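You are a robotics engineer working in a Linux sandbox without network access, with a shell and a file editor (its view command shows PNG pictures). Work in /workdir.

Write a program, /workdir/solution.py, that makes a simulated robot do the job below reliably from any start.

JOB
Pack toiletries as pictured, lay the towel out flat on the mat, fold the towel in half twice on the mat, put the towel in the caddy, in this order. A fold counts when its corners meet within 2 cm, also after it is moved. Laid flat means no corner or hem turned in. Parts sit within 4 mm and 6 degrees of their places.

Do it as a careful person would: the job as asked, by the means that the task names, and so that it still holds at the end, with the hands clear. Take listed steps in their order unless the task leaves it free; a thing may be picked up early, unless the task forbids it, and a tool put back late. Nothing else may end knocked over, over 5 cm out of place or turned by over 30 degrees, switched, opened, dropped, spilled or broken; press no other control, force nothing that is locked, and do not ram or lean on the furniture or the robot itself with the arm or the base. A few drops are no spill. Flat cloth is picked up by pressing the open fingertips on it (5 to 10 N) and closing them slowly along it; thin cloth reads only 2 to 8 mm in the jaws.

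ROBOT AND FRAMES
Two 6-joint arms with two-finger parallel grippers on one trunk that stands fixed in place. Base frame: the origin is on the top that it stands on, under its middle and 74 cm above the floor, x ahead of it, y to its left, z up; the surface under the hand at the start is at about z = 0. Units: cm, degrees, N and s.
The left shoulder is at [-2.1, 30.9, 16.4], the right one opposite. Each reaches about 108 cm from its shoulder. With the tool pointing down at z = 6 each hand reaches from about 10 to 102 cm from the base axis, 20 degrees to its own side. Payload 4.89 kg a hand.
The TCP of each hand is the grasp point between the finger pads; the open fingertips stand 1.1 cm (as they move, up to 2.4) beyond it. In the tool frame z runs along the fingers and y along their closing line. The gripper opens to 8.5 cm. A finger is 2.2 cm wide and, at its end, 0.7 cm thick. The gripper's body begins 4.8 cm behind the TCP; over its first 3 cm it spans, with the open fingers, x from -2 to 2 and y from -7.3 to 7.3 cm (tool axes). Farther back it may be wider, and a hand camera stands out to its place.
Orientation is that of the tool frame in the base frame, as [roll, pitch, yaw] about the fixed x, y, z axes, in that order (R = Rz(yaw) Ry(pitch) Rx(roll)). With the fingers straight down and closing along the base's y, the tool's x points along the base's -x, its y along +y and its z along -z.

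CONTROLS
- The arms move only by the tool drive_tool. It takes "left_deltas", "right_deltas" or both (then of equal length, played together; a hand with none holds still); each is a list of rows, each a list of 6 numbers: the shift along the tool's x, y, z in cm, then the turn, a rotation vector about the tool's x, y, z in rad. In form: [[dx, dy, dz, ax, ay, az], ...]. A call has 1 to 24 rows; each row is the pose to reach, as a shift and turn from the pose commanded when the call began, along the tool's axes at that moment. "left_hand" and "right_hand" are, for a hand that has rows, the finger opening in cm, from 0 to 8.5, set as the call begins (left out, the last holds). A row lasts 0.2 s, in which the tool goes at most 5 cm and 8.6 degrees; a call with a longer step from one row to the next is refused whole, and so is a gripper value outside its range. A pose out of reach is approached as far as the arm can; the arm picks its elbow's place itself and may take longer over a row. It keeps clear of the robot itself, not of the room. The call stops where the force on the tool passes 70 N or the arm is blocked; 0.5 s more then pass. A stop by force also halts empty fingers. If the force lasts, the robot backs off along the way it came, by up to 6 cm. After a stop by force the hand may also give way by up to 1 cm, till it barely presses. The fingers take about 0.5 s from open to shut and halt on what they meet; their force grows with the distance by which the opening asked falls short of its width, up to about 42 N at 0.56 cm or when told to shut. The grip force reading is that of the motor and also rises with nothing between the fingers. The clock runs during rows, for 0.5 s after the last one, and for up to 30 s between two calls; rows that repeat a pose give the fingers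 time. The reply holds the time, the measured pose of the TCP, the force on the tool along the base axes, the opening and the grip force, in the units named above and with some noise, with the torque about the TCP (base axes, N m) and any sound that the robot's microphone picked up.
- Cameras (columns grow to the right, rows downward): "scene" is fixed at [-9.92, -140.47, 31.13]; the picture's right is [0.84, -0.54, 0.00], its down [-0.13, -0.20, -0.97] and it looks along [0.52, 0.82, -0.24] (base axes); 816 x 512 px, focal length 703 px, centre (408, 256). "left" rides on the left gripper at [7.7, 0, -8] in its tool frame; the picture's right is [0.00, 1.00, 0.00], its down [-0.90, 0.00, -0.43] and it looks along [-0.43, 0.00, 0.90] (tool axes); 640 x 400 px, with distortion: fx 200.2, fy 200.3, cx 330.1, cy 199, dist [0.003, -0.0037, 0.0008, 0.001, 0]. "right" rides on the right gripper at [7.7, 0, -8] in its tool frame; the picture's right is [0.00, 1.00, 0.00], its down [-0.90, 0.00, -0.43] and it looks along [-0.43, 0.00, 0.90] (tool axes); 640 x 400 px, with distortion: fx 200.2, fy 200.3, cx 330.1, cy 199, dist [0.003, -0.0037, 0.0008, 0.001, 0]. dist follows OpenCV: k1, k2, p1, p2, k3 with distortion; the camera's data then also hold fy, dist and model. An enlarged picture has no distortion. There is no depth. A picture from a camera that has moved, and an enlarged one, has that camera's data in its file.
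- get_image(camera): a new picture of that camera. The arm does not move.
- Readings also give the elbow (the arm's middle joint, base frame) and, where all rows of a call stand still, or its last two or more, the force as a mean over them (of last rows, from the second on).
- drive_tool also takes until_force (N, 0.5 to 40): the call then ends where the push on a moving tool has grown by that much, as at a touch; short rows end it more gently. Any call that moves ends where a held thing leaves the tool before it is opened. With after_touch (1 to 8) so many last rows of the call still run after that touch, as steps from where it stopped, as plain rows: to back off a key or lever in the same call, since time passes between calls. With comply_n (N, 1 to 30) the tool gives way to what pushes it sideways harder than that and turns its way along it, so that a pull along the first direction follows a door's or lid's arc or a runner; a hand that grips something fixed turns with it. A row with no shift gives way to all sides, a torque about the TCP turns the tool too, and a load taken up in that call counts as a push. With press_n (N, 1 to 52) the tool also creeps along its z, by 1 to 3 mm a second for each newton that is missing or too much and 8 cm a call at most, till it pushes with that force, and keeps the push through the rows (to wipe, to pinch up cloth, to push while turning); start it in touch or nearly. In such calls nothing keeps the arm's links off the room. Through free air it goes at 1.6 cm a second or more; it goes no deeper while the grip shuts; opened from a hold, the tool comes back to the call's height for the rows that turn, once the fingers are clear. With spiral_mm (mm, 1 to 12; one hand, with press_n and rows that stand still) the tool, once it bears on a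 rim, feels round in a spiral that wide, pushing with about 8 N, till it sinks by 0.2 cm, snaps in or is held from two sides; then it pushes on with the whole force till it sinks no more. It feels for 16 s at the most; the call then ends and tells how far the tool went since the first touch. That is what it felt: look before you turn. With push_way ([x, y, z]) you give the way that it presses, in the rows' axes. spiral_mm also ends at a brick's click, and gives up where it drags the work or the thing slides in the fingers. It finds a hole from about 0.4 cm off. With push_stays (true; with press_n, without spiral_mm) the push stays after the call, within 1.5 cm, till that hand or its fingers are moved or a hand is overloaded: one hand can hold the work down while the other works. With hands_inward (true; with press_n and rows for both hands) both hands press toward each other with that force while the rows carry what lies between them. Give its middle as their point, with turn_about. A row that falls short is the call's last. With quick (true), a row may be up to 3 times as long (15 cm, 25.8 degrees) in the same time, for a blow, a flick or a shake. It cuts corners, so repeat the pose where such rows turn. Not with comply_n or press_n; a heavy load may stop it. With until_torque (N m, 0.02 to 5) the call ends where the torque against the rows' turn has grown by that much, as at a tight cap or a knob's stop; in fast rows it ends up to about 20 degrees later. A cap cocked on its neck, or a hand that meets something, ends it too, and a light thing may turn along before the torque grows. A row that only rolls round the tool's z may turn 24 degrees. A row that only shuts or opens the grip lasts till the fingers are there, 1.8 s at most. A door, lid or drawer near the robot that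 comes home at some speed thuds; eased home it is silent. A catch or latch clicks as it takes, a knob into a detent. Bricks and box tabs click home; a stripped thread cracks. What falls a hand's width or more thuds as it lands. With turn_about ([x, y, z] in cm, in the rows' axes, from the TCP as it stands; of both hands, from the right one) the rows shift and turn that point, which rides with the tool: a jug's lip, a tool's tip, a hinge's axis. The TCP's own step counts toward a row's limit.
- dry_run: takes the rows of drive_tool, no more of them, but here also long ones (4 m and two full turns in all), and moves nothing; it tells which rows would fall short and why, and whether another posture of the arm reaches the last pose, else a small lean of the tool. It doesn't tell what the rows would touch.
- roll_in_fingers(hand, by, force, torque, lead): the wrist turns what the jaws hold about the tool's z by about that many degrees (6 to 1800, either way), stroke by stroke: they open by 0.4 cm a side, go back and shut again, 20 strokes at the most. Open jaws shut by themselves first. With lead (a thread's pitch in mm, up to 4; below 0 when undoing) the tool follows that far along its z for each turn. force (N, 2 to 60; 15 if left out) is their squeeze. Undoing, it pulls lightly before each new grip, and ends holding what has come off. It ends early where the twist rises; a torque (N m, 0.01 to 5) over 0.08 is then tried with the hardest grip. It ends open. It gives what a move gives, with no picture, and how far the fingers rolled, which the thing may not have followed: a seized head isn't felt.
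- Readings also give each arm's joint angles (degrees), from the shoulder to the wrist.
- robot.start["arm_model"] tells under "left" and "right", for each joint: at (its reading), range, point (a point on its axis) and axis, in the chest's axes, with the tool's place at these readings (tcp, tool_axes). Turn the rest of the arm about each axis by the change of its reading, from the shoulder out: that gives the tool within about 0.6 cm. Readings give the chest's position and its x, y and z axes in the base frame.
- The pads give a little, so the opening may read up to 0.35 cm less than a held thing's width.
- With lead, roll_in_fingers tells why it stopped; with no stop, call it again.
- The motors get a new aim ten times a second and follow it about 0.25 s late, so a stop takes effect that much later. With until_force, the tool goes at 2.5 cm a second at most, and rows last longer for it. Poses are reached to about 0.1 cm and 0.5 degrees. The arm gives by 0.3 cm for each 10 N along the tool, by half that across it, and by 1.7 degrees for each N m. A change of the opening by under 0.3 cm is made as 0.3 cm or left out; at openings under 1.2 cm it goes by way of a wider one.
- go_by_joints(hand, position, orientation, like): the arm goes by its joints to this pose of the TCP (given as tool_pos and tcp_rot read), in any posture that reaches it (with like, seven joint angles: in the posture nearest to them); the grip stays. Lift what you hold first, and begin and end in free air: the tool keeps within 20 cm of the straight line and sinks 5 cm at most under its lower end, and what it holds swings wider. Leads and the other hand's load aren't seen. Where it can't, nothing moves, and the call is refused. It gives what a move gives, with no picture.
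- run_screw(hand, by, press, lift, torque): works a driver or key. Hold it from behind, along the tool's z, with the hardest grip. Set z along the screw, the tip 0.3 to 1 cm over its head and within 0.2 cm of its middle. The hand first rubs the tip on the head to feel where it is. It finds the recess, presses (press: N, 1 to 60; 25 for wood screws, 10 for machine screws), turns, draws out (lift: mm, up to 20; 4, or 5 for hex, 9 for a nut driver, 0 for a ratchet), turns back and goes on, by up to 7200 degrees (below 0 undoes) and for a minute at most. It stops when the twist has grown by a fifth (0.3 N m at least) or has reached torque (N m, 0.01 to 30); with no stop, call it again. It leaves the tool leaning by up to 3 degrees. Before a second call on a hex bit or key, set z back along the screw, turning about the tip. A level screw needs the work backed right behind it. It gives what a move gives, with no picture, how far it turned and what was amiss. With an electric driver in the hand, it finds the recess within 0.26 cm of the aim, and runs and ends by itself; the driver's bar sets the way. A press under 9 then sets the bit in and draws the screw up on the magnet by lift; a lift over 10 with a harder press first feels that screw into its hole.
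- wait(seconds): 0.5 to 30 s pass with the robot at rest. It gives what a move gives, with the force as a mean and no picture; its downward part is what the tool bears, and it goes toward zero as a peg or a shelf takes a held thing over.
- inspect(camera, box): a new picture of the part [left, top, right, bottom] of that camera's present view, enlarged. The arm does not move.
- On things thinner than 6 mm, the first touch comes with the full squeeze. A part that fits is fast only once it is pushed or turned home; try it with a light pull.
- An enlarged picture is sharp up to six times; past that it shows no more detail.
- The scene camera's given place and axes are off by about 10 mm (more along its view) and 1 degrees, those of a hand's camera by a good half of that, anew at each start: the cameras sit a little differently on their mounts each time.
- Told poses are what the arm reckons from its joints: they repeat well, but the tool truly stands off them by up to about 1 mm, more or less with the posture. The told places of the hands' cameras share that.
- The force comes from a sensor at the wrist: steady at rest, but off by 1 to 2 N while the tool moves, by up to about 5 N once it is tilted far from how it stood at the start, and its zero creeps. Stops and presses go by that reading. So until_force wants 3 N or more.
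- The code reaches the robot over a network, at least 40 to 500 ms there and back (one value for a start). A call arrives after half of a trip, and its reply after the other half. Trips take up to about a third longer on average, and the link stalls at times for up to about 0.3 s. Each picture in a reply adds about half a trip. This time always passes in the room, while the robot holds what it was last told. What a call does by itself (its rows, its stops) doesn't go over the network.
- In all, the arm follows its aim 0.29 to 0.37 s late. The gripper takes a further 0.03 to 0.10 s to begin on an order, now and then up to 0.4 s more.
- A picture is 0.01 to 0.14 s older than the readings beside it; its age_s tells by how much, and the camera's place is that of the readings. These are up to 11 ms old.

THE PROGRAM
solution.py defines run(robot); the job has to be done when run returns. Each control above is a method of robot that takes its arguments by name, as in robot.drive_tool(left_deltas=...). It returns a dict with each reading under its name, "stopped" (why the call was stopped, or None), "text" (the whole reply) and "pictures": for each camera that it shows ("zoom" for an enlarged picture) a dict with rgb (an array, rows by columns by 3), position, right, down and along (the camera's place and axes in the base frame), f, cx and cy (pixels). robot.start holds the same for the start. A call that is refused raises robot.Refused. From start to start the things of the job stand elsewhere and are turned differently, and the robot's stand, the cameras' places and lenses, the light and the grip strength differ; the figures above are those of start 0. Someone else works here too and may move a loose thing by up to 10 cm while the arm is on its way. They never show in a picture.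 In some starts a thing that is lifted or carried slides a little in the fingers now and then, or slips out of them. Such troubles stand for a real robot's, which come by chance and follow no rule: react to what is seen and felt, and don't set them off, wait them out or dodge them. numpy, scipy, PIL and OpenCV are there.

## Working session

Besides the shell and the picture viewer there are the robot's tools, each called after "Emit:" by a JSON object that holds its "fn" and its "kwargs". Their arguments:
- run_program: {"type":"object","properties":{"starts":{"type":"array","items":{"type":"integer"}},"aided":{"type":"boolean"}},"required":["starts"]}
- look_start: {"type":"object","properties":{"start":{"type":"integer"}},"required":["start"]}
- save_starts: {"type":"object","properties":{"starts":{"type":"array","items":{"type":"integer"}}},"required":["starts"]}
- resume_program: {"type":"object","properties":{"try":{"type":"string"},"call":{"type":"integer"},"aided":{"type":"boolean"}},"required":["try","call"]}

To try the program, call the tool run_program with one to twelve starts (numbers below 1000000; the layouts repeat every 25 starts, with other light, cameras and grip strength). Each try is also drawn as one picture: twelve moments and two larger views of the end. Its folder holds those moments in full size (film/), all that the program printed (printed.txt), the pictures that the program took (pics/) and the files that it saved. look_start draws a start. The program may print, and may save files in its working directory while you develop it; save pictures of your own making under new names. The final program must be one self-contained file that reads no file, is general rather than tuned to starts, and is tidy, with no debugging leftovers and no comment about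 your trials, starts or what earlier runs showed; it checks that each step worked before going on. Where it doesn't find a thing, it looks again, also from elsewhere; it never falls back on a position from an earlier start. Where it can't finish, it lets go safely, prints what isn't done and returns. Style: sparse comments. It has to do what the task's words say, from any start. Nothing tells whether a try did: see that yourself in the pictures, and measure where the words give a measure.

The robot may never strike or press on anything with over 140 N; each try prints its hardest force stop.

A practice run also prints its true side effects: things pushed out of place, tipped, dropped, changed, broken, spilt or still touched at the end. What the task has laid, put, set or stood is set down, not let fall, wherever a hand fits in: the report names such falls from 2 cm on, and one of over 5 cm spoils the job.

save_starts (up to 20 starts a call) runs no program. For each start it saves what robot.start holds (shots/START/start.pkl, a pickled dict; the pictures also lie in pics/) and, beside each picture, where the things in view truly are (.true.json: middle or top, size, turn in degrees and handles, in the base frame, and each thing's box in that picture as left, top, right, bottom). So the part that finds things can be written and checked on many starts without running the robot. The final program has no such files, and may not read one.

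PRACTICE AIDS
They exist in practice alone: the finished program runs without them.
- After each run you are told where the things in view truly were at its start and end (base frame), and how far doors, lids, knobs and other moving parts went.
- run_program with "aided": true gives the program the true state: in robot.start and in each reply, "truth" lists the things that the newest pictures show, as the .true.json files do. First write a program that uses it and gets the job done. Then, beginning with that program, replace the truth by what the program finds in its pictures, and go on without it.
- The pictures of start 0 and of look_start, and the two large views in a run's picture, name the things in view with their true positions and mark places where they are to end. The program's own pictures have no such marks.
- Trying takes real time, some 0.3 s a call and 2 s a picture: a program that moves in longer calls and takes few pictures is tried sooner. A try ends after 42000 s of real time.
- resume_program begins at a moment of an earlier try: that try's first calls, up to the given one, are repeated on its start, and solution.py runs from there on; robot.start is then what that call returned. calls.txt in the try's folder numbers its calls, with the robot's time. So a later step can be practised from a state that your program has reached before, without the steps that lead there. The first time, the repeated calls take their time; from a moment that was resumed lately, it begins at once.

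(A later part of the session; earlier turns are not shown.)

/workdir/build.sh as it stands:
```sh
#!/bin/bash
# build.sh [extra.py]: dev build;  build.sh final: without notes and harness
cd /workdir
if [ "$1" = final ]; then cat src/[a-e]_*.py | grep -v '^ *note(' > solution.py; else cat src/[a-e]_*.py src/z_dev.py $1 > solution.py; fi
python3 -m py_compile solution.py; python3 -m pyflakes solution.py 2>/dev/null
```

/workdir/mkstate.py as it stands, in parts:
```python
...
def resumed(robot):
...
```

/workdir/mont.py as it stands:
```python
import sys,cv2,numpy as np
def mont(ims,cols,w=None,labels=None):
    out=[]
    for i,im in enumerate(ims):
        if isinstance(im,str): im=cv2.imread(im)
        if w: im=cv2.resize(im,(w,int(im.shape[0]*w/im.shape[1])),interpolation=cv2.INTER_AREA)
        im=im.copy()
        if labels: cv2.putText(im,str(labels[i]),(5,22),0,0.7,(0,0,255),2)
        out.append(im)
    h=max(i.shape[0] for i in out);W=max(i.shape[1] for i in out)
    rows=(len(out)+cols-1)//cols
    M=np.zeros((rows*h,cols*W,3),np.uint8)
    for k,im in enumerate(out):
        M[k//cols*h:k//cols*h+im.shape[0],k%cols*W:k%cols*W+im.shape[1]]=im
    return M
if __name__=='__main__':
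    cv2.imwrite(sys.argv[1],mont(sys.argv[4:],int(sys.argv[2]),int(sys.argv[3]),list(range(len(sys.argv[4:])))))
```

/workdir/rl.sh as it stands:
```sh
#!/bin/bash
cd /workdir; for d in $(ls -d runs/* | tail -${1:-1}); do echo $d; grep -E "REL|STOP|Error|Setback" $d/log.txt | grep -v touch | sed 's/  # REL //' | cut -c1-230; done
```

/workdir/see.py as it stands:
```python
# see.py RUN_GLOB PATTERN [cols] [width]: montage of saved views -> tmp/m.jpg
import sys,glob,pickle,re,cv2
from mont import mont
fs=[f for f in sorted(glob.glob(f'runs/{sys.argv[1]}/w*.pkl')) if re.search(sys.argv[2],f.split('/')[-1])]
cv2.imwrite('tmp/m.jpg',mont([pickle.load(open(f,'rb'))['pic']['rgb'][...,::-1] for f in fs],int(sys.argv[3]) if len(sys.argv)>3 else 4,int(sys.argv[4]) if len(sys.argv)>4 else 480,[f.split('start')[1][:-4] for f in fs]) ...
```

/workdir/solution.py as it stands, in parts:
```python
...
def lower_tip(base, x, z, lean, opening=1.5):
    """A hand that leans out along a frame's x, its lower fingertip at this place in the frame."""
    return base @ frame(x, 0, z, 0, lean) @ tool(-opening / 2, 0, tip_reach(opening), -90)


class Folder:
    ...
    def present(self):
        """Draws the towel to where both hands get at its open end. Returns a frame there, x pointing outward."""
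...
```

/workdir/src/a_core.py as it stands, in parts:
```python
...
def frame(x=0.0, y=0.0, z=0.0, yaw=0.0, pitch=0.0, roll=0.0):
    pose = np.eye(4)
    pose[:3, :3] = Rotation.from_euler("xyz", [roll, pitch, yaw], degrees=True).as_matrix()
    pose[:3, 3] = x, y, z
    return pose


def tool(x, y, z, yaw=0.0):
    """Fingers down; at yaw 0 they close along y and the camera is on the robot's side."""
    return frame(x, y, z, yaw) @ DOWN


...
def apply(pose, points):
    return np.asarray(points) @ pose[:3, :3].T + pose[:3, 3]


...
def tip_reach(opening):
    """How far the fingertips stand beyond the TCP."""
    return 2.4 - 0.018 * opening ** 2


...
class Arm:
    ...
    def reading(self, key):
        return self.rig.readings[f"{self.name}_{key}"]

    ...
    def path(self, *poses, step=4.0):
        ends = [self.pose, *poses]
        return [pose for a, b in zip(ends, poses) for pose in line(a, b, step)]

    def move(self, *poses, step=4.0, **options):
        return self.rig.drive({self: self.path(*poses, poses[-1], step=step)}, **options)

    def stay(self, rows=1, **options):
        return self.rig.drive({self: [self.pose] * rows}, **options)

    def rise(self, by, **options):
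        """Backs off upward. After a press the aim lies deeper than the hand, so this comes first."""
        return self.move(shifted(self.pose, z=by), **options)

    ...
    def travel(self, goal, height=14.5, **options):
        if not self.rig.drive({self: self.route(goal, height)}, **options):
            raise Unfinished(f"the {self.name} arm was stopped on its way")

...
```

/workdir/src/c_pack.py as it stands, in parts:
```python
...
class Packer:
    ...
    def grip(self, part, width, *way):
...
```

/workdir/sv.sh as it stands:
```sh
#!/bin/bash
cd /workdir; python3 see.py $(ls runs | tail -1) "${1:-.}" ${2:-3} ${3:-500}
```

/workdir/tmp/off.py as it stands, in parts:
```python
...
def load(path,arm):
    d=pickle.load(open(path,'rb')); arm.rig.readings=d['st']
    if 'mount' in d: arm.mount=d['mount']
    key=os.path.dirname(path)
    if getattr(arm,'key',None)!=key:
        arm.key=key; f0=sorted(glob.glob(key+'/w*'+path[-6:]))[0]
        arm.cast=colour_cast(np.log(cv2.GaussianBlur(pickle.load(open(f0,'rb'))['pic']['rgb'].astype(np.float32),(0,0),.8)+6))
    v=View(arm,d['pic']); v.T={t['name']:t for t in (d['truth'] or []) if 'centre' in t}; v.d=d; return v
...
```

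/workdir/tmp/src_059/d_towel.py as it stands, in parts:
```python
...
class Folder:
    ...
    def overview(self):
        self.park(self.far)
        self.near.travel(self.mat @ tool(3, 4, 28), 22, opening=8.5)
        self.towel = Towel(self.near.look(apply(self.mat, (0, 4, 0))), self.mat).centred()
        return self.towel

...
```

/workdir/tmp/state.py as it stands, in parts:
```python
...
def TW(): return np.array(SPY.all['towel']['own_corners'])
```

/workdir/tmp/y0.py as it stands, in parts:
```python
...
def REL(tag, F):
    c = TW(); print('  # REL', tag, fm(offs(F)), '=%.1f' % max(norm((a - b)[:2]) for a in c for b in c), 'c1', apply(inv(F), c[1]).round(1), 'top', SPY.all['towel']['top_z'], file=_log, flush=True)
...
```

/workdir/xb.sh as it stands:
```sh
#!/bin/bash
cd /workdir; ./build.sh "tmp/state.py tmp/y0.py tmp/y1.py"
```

```bash
cd /workdir && ./rl.sh; ./sv.sh "jaw|scene" 3 480
```

```text
runs/063_start120
before (0.2 0.6)(-0.4 -0.5)(0.3 -0.6) =1.3 c1 [-0.9 -6.7  0.4] top 3.3
arch 5 5.5 0 o5.37 g3.3 (0.2 0.8)(-0.4 -0.4)(0.4 -0.5) =1.3 c1 [-0.6 -5.2  0.5] top 5.0
back (0.0 0.6)(-0.5 -0.5)(0.3 -0.7) =1.3 c1 [-0.9 -6.6  0.4] top 3.3
arch 7.5 5 0 o4.77 g2.6 (-0.1 0.8)(-0.5 -0.5)(0.2 -0.6) =1.4 c1 [-0.9 -5.4  0.4] top 4.9
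back (-0.0 0.7)(-0.4 -0.6)(0.3 -0.7) =1.4 c1 [-1.1 -6.6  0.4] top 3.3
arch 7.5 4 0 o4.07 g3.7 (-0.2 1.0)(-0.6 -0.4)(0.1 -0.7) =1.7 c1 [-1.  -5.4  0.4] top 4.9
back (-0.2 0.7)(-0.4 -0.5)(0.3 -0.7) =1.5 c1 [-1.1 -6.6  0.4] top 3.3
arch 6 3.2 1.5 o3.15 g1.6 (-0.7 0.7)(-0.5 -0.7)(-0.1 -0.7) =1.6 c1 [-0.9 -3.4  0.4] top 6.5
back (-0.2 0.6)(-0.5 -0.7)(0.0 -0.7) =1.3 c1 [-1.2 -6.5  0.4] top 3.3
arch 6 2.4 2.5 o2.52 g4.9 (-1.2 0.5)(-0.6 -1.0)(-0.5 -0.8) =1.6 c1 [-0.6 -1.9  0.4] top 7.6
back (-0.4 0.6)(-0.5 -0.9)(-0.0 -0.8) =1.4 c1 [-1.2 -6.5  0.4] top 3.3
arch 6 0 3.5 o1.85 g28.2 (-1.5 0.5)(-0.2 -1.0)(-1.2 -0.7) =2.0 c1 [-1.1 -1.6  0.7] top 8.5
back (-2.7 0.3)(-2.3 -1.6)(-2.1 -1.3) =2.8 c1 [-1.7 -4.2  0.4] top 3.3
6
```

View /workdir/tmp/m.jpg

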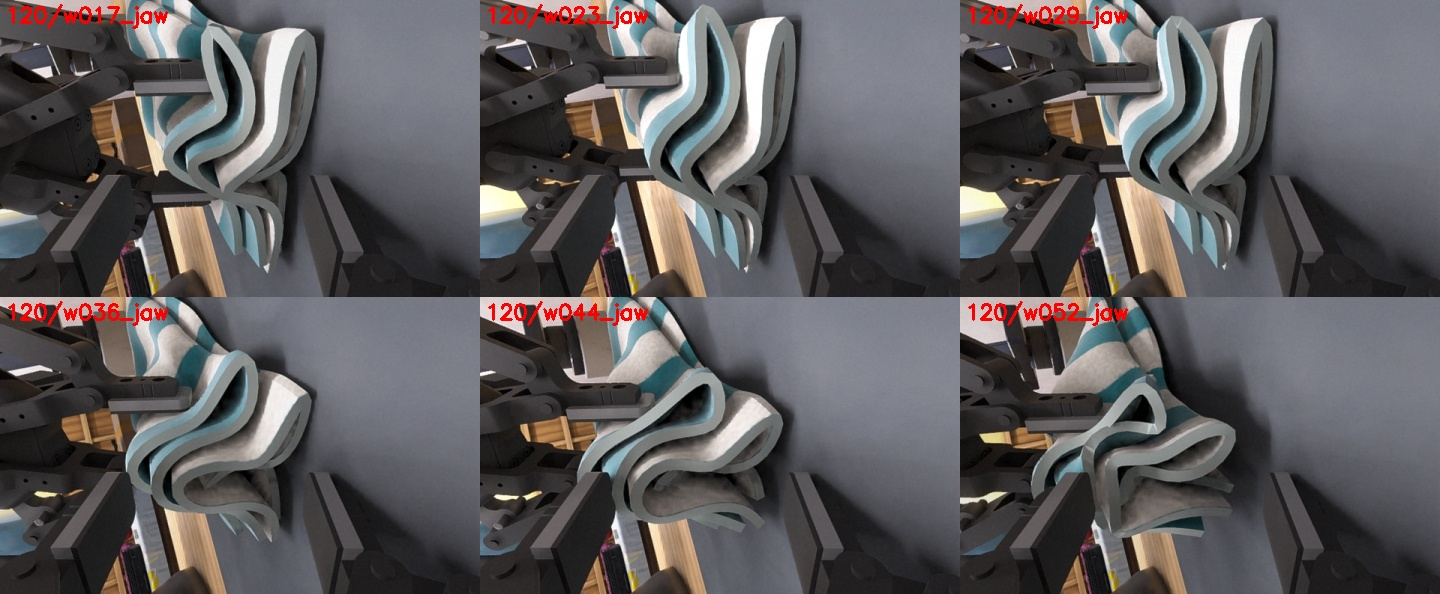

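```bash
cd /workdir && cat > tmp/rect.py <<'E'
# rect.py RUN xtip ztip opening: jaw pictures rectified on the hem plane
exec(open('/workdir/tmp/off.py').read())
ims=[];x0,z0,o=map(float,sys.argv[2:5])
for f in sorted(glob.glob(f'/workdir/runs/{sys.argv[1]}*/w*jaw.pkl')):
    p=pickle.load(open(f,'rb'))['pic']; C=frame(*p['position']); C[:3,:3]=np.transpose([p['right'],p['down'],p['along']])
    M=frame(7.7,0,-8); M[:3,:3]=np.transpose([[0,1,0],[-.902,0,-.432],[-.432,0,.902]])
    mount=pickle.load(open(glob.glob(os.path.dirname(f)+'/w*_r.pkl')[0],'rb'))['mount']
    cam=lower_tip(np.eye(4),x0,z0,62,o)@M@mount
    g=np.stack(np.meshgrid([-.7],np.arange(-8,8,1/30),np.arange(8,-1,-1/30),indexing='ij'),-1)[0].transpose(1,0,2)
    q=apply(inv(cam),g); uv=(np.array([p['cx'],p['cy']])+p['f']*q[...,:2]/q[...,2:]).astype(np.float32)
    im=cv2.remap(p['rgb'][...,::-1].copy(),uv[...,0],uv[...,1],cv2.INTER_LINEAR)
    cv2.rectangle(im,(240-33,240-int(2.3*30)),(240+33,240-6),(0,0,255),1); ims.append(im)
cv2.imwrite('/workdir/tmp/m.jpg',mont(ims,3,480,['']*len(ims)))
E
python3 tmp/rect.py 063 1.5 1 6.5
```

```text
(no output)
```

View /workdir/tmp/m.jpg

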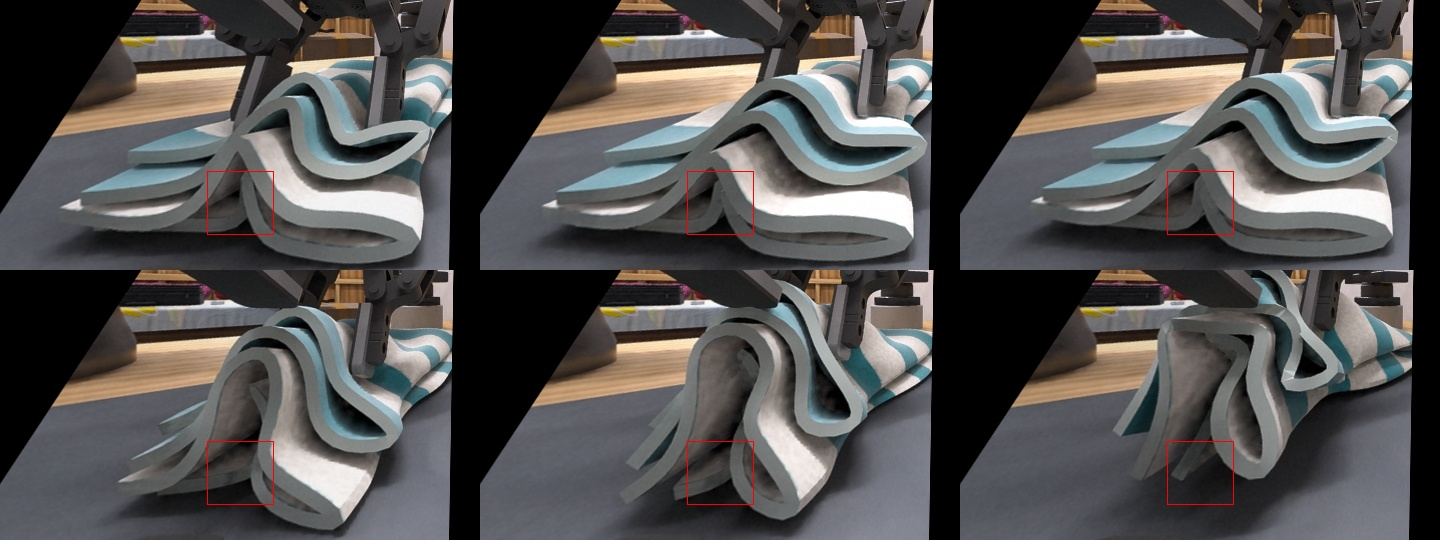

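```bash
cd /workdir
cat > tmp/y1.py <<'E'
def WIDE(arm):
    r = SPY.inspect(camera=arm.name, box=[150, 90, 470, 290]); p = dict(r['pictures']['zoom']); p['rgb'] = np.rot90(p['rgb'], -1).copy()
    pickle.dump(dict(pic=p), open(f'w{SPY.n:03d}_jaw.pkl', 'wb'))
def dev_run(robot):
    f = resumed(robot); arm, helper = f.rig.right, f.rig.left; f.overview()
    end = f.present(); REL('before', end)
    arm.travel(lower_tip(end @ frame(y=-9), 6, 3, 62, 8.5), 10, opening=8.5)
    for k, (inset, o0, shut, lift) in enumerate(((12, 8, 3.4, 8), (12, 7, 2.8, 8), (12, 8, 2.8, 8), (14, 8, 2.8, 8), (10, 8, 2.8, 8), (12, 8, 2.2, 8))):
        P = lambda h, o=o0: end @ frame(-inset, 0, h) @ tool(0, 0, tip_reach(o))
        if k == 0: helper.travel(P(6.5), 20, opening=8)
        helper.move(P(5), P(3.5), opening=o0); helper.move(P(0.3), step=0.4, until_force=3.5)
        helper.stay(2, opening=shut, press_n=6); low = helper.pose
        helper.rise(lift, step=1)
        WIDE(arm); REL(f'up {inset} {o0} {shut} o{helper.opening} g{helper.reading("grip_force")} z {TW()[:, 2]}', end)
        helper.move(low, step=0.7)
        helper.stay(2, opening=o0, press_n=5); helper.rise(3); REL('back', end)
E
./xb.sh
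```

```text
(no output)
```

Emit:
{"fn": "resume_program", "kwargs": {"try": "060_start120", "call": 186, "aided": true}}

```text
start 120: the program ran to its end; ended at 505 s after 61 calls; force stops 0; side effects: none; picture: runs/064_start120/film.png
truly, at the start (base frame, cm): caddy middle [26.9, -92.2, 1.6], turned -95.0 degrees; soap dish middle [31.5, -68.5, 1.3], turned -90.0 degrees; pink soap middle [40.0, -68.5, 1.6], turned -85.0 degrees; travel shampoo middle [46.0, -76.6, 5.1], turned 0.0 degrees; soap dish lid middle [48.3, -68.5, 1.5], turned -90.0 degrees; shampoo cap middle [35.0, -76.6, 1.3], turned 90.0 degrees; towel middle [32.4, -21.6, 0.4], its own corners [[18.9, 1.6, 0.6], [17.9, -42.5, 0.4], [45.4, -44.2, 0.4], [46.3, -0.2, 0.3]], 100% lying open; mat top [38.5, -33.0, 0.2], turned -90.0 degrees; caddy top [22.2, -91.8, 0.4], turned -95.0 degrees; mosquito trap middle [47.0, 4.5, 6.8], turned -90.0 degrees; emergency lantern middle [47.3, 16.4, 7.5], turned -90.0 degrees; green lead middle [32.0, 13.8, 0.2]; white toiletry tray middle [40.0, -71.0, 0.6], turned -90.0 degrees; yellow lead middle [22.5, 10.3, 0.2]; wifi router middle [48.1, 27.8, 7.3], turned -90.0 degrees
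truly, at the end (base frame, cm): caddy middle [26.8, -92.3, 1.6], turned -95.0 degrees; travel shampoo middle [38.9, -99.2, 5.1], turned -95.0 degrees; soap dish lid middle [39.8, -89.6, 2.6], turned -96.0 degrees; shampoo cap middle [38.9, -99.2, 9.5], turned 85.0 degrees; towel middle [25.8, -19.0, 2.4], its own corners [[26.9, -30.6, 1.2], [33.4, -20.1, 0.4], [28.5, -29.3, 0.4], [28.2, -30.8, 0.7]], 21% lying open; mat top [38.5, -33.0, 0.2], turned -90.0 degrees; caddy top [22.2, -91.9, 0.4], turned -95.0 degrees; yellow lead middle [22.5, 10.3, 0.2]; mosquito trap middle [47.0, 4.5, 6.8], turned -90.0 degrees; green lead middle [32.0, 13.8, 0.2]; white toiletry tray middle [40.0, -71.0, 0.6], turned -90.0 degrees; emergency lantern middle [47.3, 16.4, 7.5], turned -90.0 degrees; yellow small plug middle [24.7, 24.2, 0.6], turned 0.0 degrees; yellow wide plug middle [20.3, 24.2, 0.5], turned 0.0 degrees
```

```bash
cd /workdir && ./rl.sh; ./sv.sh "jaw|scene" 6 260
```

```text
runs/064_start120
before (0.0 0.6)(-0.5 -0.5)(0.2 -0.6) =1.3 c1 [-0.8 -6.6  0.4] top 3.3
up 12 8 3.4 o3.37 g0.7 z [2.5 0.4 0.7 1.2] (-0.5 0.5)(-0.1 -0.7)(0.6 -0.9) =1.8 c1 [-3.7 -3.2  0.4] top 11.5
back (-0.5 -0.4)(-0.0 -1.0)(0.6 -1.8) =1.9 c1 [-2.  -6.5  0.4] top 4.6
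up 12 7 2.8 o2.85 g4.9 z [5.2 2.  2.8 3.7] (-1.5 -0.3)(-0.5 -1.1)(0.1 -1.7) =2.2 c1 [-4.2 -3.6  2. ] top 12.6
back (-0.9 -1.4)(-0.5 -1.9)(0.1 -3.0) =3.0 c1 [-3.5 -6.5  0.4] top 5.1
up 12 8 2.8 o2.74 g5.2 z [5.4 2.8 3.8 4.7] (-2.3 -1.1)(-1.9 -2.0)(-1.5 -2.8) =3.2 c1 [-4.9 -3.7  2.8] top 13.3
back (-2.4 -2.5)(-2.0 -3.0)(-1.6 -4.1) =4.4 c1 [-5.1 -5.1  0.4] top 5.5
up 14 8 2.8 o2.89 g6.2 z [3.9 1.9 1.7 2.5] (-3.6 -2.2)(-2.7 -2.7)(-2.3 -3.5) =4.2 c1 [-8.1 -2.6  1.9] top 13.9
back (-6.2 -4.4)(-6.1 -4.5)(-5.5 -5.4) =7.7 c1 [-7.4 -2.3  0.5] top 5.7
up 10 8 2.8 o2.92 g6.9 z [6.8 4.8 4.  5.9] (-5.7 -3.2)(-4.2 -3.1)(-5.3 -4.1) =6.7 c1 [-6.2  0.2  4.8] top 13.3
back (-10.6 -3.1)(-9.3 -3.0)(-10.4 -3.8) =11.0 c1 [-5.8  2.2  0.4] top 5.6
up 12 8 2.2 o2.41 g12.1 z [4.8 4.1 2.9 4.2] (-6.8 -1.3)(-5.2 -1.8)(-6.5 -2.4) =7.0 c1 [-5.9  0.3  4.1] top 14.1
back (-12.3 -0.9)(-10.3 -1.4)(-11.7 -2.0) =12.3 c1 [-4.6  2.7  0.4] top 5.8
6
```

View /workdir/tmp/m.jpg

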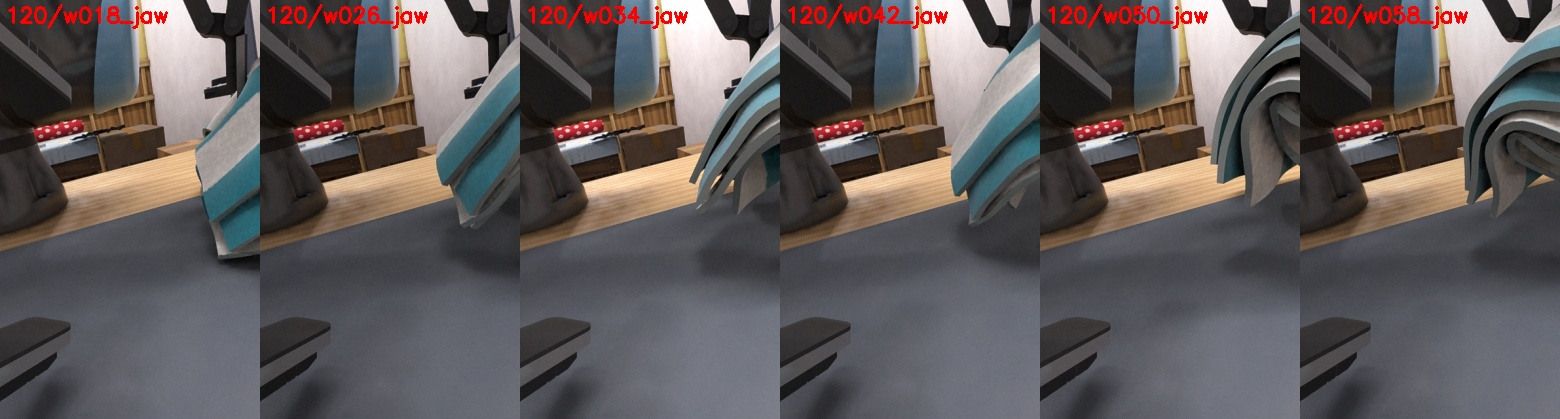

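```bash
cd /workdir && cat src/a_core.py && cat src/e_run.py && cat src/z_dev.py
```

```text
"""Packs the toiletries, lays the towel on the mat, folds it twice and puts it in the caddy.

Lengths are in cm and angles in degrees. A pose is a 4 x 4 matrix in the base frame.
"""
from dataclasses import dataclass

import cv2
import numpy as np
from numpy.linalg import inv, norm
from scipy.ndimage import gaussian_filter1d, map_coordinates
from scipy.spatial import ConvexHull
from scipy.spatial.transform import Rotation


class Unfinished(Exception):
    """A step of the job can't be brought to its end."""


class Setback(Exception):
    """One attempt at a step went wrong; the step may be tried again."""


def expect(condition):
    if not condition:
        raise Setback


# ---------------------------------------------------------------- geometry

DOWN = np.diag([-1.0, 1.0, -1.0, 1.0])
CAMERA_OFFSET = 7.7


def frame(x=0.0, y=0.0, z=0.0, yaw=0.0, pitch=0.0, roll=0.0):
    pose = np.eye(4)
    pose[:3, :3] = Rotation.from_euler("xyz", [roll, pitch, yaw], degrees=True).as_matrix()
    pose[:3, 3] = x, y, z
    return pose


def tool(x, y, z, yaw=0.0):
    """Fingers down; at yaw 0 they close along y and the camera is on the robot's side."""
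    return frame(x, y, z, yaw) @ DOWN


def spot(pose):
    return pose[:3, 3].copy()


def bearing(vector):
    return np.degrees(np.arctan2(vector[1], vector[0]))


def heading(pose):
    return wrap(bearing(pose[:, 1]) - 90)


def wrap(angle, period=360):
    return (angle + period / 2) % period - period / 2


def unit(vector):
    return np.asarray(vector) / (norm(vector, axis=-1, keepdims=True) + 1e-12)


def shifted(pose, x=0.0, y=0.0, z=0.0):
    return frame(x, y, z) @ pose


def at_height(pose, z):
    return shifted(pose, z=z - pose[2, 3])


def turned(pose, turn):
    """The pose turned in its place by a rotation vector in base axes."""
    pose = pose.copy()
    pose[:3, :3] = Rotation.from_rotvec(turn, degrees=True).as_matrix() @ pose[:3, :3]
    return pose


def offset(values):
    return turned(frame(*values[:3]), values[3:6])


def turn_between(a, b):
    return Rotation.from_matrix(b[:3, :3] @ a[:3, :3].T).as_rotvec(degrees=True)


def nearest_turn(pose, yaw):
    """Of a pose and its half turn, the one that heads nearer to this yaw."""
    return pose if abs(wrap(heading(pose) - yaw)) <= 90 else pose @ frame(yaw=180)


def tilt(pose):
    return np.degrees(np.arccos(np.clip(pose[2, 2], -1, 1)))


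def apart(a, b):
    return norm(spot(a) - spot(b))


def apply(pose, points):
    return np.asarray(points) @ pose[:3, :3].T + pose[:3, 3]


def line(a, b, step=4.0):
    shift, turn = spot(b) - spot(a), turn_between(a, b)
    rows = int(max(norm(shift) / step, norm(turn) / 7.5)) + 1
    return [turned(shifted(a, *shift * k), turn * k) for k in np.arange(1, rows + 1) / rows]


def block(length, width, bottom, top, corner=0.0, edge=0.0):
    """Points that span a box with rounded upright corners and rounded level edges."""
    points = []
    for lean in np.radians([0, 30, 60, 90] if edge else [0]):
        radius, inset = corner - edge * (1 - np.cos(lean)), edge * (1 - np.sin(lean))
        for angle in np.radians(np.arange(0, 91, 15) if corner else [0]):
            x = length / 2 - corner + radius * np.cos(angle)
            y = width / 2 - corner + radius * np.sin(angle)
            points += [(i * x, j * y, z) for i in (-1, 1) for j in (-1, 1)
                       for z in (bottom + inset, top - inset)]
    return np.array(points)


def tip_reach(opening):
    """How far the fingertips stand beyond the TCP."""
    return 2.4 - 0.018 * opening ** 2


def hand_shape(opening):
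    """Convex pieces of the gripper in the tool frame."""
    tip, inner = tip_reach(opening), opening / 2
    pad = [(x, y, z) for x in (-1.1, 1.1)
           for y, z in ((inner, tip), (inner + 0.7, tip), (inner, tip - 3.8), (inner + 2, tip - 3.8))]
    link = [(x, y, z) for x in (-1.9, 1.9)
            for y, z in ((inner + 0.3, tip - 3.8), (inner + 3, tip - 4.5), (inner + 3, -7.5), (0, -7))]
    palm = block(7.5, 7.5, -15, -6.5, 3.7)
    return [np.array(piece) * (1, side, 1) for piece in (pad, link) for side in (-1, 1)] + [
        np.vstack([palm, block(4, 6, -5, -4.8)])]


# ---------------------------------------------------------------- motion

class Rig:
    """The robot, its two arms and their latest readings."""

    def __init__(self, robot):
        self.robot = robot
        self.readings = dict(robot.start)
        self.left, self.right = Arm(self, "left", 1), Arm(self, "right", -1)
        self.clicks = 0

    def drive(self, paths, opening=None, **options):
        """Plays each arm's list of poses, all together; tells whether they ran to their end."""
        rows = max(map(len, paths.values()))
        paths = {arm: [arm.pose] + path + path[-1:] * (rows - len(path)) for arm, path in paths.items()}
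        for first in range(0, rows, 24):
            call = dict(options)
            for arm, path in paths.items():
                steps = inv(path[first]) @ np.array(path[first + 1:first + 25])
                turns = Rotation.from_matrix(steps[:, :3, :3]).as_rotvec()
                call[f"{arm.name}_deltas"] = np.hstack([steps[:, :3, 3], turns]).round(5).tolist()
                if opening is not None and first == 0:
                    call[f"{arm.name}_hand"] = float(opening)
            self.readings = self.robot.drive_tool(**call)
            self.clicks += "snap" in str(self.readings.get("heard"))
            if self.readings["stopped"] or "out of reach" in self.readings["text"]:
                return False
        return True


class Arm:
    NEAREST = 26.0

    def __init__(self, rig, name, side):
        self.rig, self.name, self.side = rig, name, side
        self.foot = np.array([6.0, 42.0 * side])
        self.mount, self.cast = np.eye(4), None

    def reading(self, key):
        return self.rig.readings[f"{self.name}_{key}"]

    @property
    def pose(self):
        return frame(*self.reading("tool_pos"), *self.reading("tcp_rot")[::-1])

    @property
    def opening(self):
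        return self.reading("opening")

    def path(self, *poses, step=4.0):
        ends = [self.pose, *poses]
        return [pose for a, b in zip(ends, poses) for pose in line(a, b, step)]

    def move(self, *poses, step=4.0, **options):
        return self.rig.drive({self: self.path(*poses, poses[-1], step=step)}, **options)

    def stay(self, rows=1, **options):
        return self.rig.drive({self: [self.pose] * rows}, **options)

    def rise(self, by, **options):
        """Backs off upward. After a press the aim lies deeper than the hand, so this comes first."""
        return self.move(shifted(self.pose, z=by), **options)

    def route(self, goal, height):
        """A path up to a free height, around the arm's own foot and down to the goal."""
        start = self.pose
        ends = [at_height(pose, max(height, pose[2, 3])) for pose in (start, goal)]
        keep = min(29, *(norm(pose[:2, 3] - self.foot) for pose in ends))
        middle = []
        for pose in line(*ends, 3.8):
            outward = pose[:2, 3] - self.foot
            middle.append(shifted(pose, *unit(outward) * max(0, keep - norm(outward))))
        return self.path(ends[0], *middle, goal, step=4.6) + [goal]

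    def travel(self, goal, height=14.5, **options):
        if not self.rig.drive({self: self.route(goal, height)}, **options):
            raise Unfinished(f"the {self.name} arm was stopped on its way")

    def within_reach(self, pose):
        """Close to its own foot the arm gets down only with the wrist leaning outward."""
        outward = pose[:2, 3] - self.foot
        lean = np.clip(3 * (self.NEAREST - norm(outward)), 0, 30)
        return turned(pose, lean * unit([-outward[1], outward[0], 0]))

    def look(self, at=None):
        """A picture of the hand's camera: its whole view, or the part around a point."""
        box = [0, 0, 640, 400]
        if at is not None:
            x, y, z = apply(inv(self.pose @ frame(CAMERA_OFFSET, 0, -8, pitch=-25.6)), at)
            left = int(np.clip(110 + 200 * y / z, 0, 200))
            top = int(np.clip(62 - 200 * x / z, 0, 125))
            box = [left, top, left + 440, top + 275]
        return View(self, self.rig.robot.inspect(camera=self.name, box=box)["pictures"]["zoom"])


def run(robot):
    rig = Rig(robot)
    rig.drive({arm: arm.path(tool(*arm.pose[:2, 3], 38)) for arm in (rig.left, rig.right)})
    rig.left.travel(tool(36, 55, 40))
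    packer = Packer(rig.right)
    try:
        packer.run()
        note("STAGE packed")
        Folder(rig, packer).run()
    except Unfinished as reason:
        note("UNFINISHED", reason)


# ================================================================ dev harness
import pickle, sys, traceback
np.set_printoptions(precision=2, suppress=True, linewidth=250)
_log = open('log.txt', 'w')
def _fmt(a):
    if isinstance(a, np.ndarray) and a.shape == (4, 4): return f'{np.r_[spot(a), heading(a)]}'
    if isinstance(a, (float, np.floating)): return f'{a:.2f}'
    return str(a).replace('\n', '')
def note(*a): print('  #', *map(_fmt, a), file=_log, flush=True)
def where(): return [f'{f.name}:{f.line[:50]}' for f in traceback.extract_tb(sys.exc_info()[2]) if f.name != 'expect'][-1]
_WATCH = ('caddy', 'soap dish', 'pink soap', 'soap dish lid', 'travel shampoo', 'shampoo cap', 'towel', 'white toiletry tray', 'caddy leaflet', 'mosquito trap', 'emergency lantern', 'charging chart')
class _Spy:
    def __init__(s, robot): s._r = robot; s.start = robot.start; s.Refused = robot.Refused; s.n = 0; s.T = {}; s.truth = robot.start.get('truth'); s.all = {}
    def __getattr__(s, name):
        f = getattr(s._r, name)
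        def call(**kw):
            rep = f(**kw); s.n += 1; s.last = rep
            who = [fr.name for fr in traceback.extract_stack()[:-1] if fr.name not in ('drive', 'move', 'stay', 'travel', '_look', 'look', '<listcomp>', '<dictcomp>')][-1]
            if name == 'drive_tool':
                for h in ('left', 'right'):
                    if h + '_deltas' in kw:
                        o = {k: round(v, 1) for k, v in kw.items() if isinstance(v, (int, float))}
                        snd = [l for l in rep['text'].split('\n') if not l.startswith(('left_', 'right_', 'time_s', 'chest', 'stopped in', 'left joints', 'right joints', 'truth', 'head pan', 'stops so far'))]
                        print(f"{s.n} {who} {h[0]} t={rep['time_s']} p={rep[h+'_tool_pos']} r={rep[h+'_tcp_rot']} F={rep[h+'_contact_force']} o={rep[h+'_opening']} g={rep[h+'_grip_force']} {o or ''} {'STOP ' + rep['stopped'].replace('the force on the tool changed by as much as was asked; the', 'touch' + ' ' * 200)[11:150].strip() if rep['stopped'] else ''} {snd or ''}", file=_log, flush=True)
            if rep.get('truth'):
                s.truth = rep['truth']
                for t in s.truth:
                    if t['name'] in _WATCH and 'centre' in t:
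                        s.all[t['name']] = t
                        v = np.r_[t['centre'], t['yaw'] / 10, t['tilt'] / 10] if 'yaw' in t else np.r_[np.ravel(t['own_corners']), t['top_z']] / 3
                        if t['name'] not in s.T or abs(v - s.T[t['name']]).max() > .05:
                            s.T[t['name']] = v
                            print('      =', t['name'], *((t['centre'], t['yaw'], t['tilt']) if 'yaw' in t else (t['own_corners'], t['top_z'], t['lies_open'])), file=_log, flush=True)
            s.who = who
            return rep
        return call
_plain_look = Arm.look
def _look(self, *a, **k):
    v = _plain_look(self, *a, **k); s = self.rig.robot
    name = f'w{s.n:03d}_{s.who}_{self.name[0]}'
    print(name, file=_log, flush=True)
    pickle.dump(dict(pic=s.last['pictures']['zoom'], truth=list(s.all.values()), mount=self.mount, st={k: x for k, x in self.rig.readings.items() if k not in ('pictures', 'truth')}), open(name + '.pkl', 'wb'))
    return v
Arm.look = _look
_plain_run = run
def run(robot):
    global SPY
    SPY = _Spy(robot)
    try: (globals().get('dev_run') or _plain_run)(SPY)
    except Exception:
        print(traceback.format_exc(), file=_log, flush=True); raise
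```

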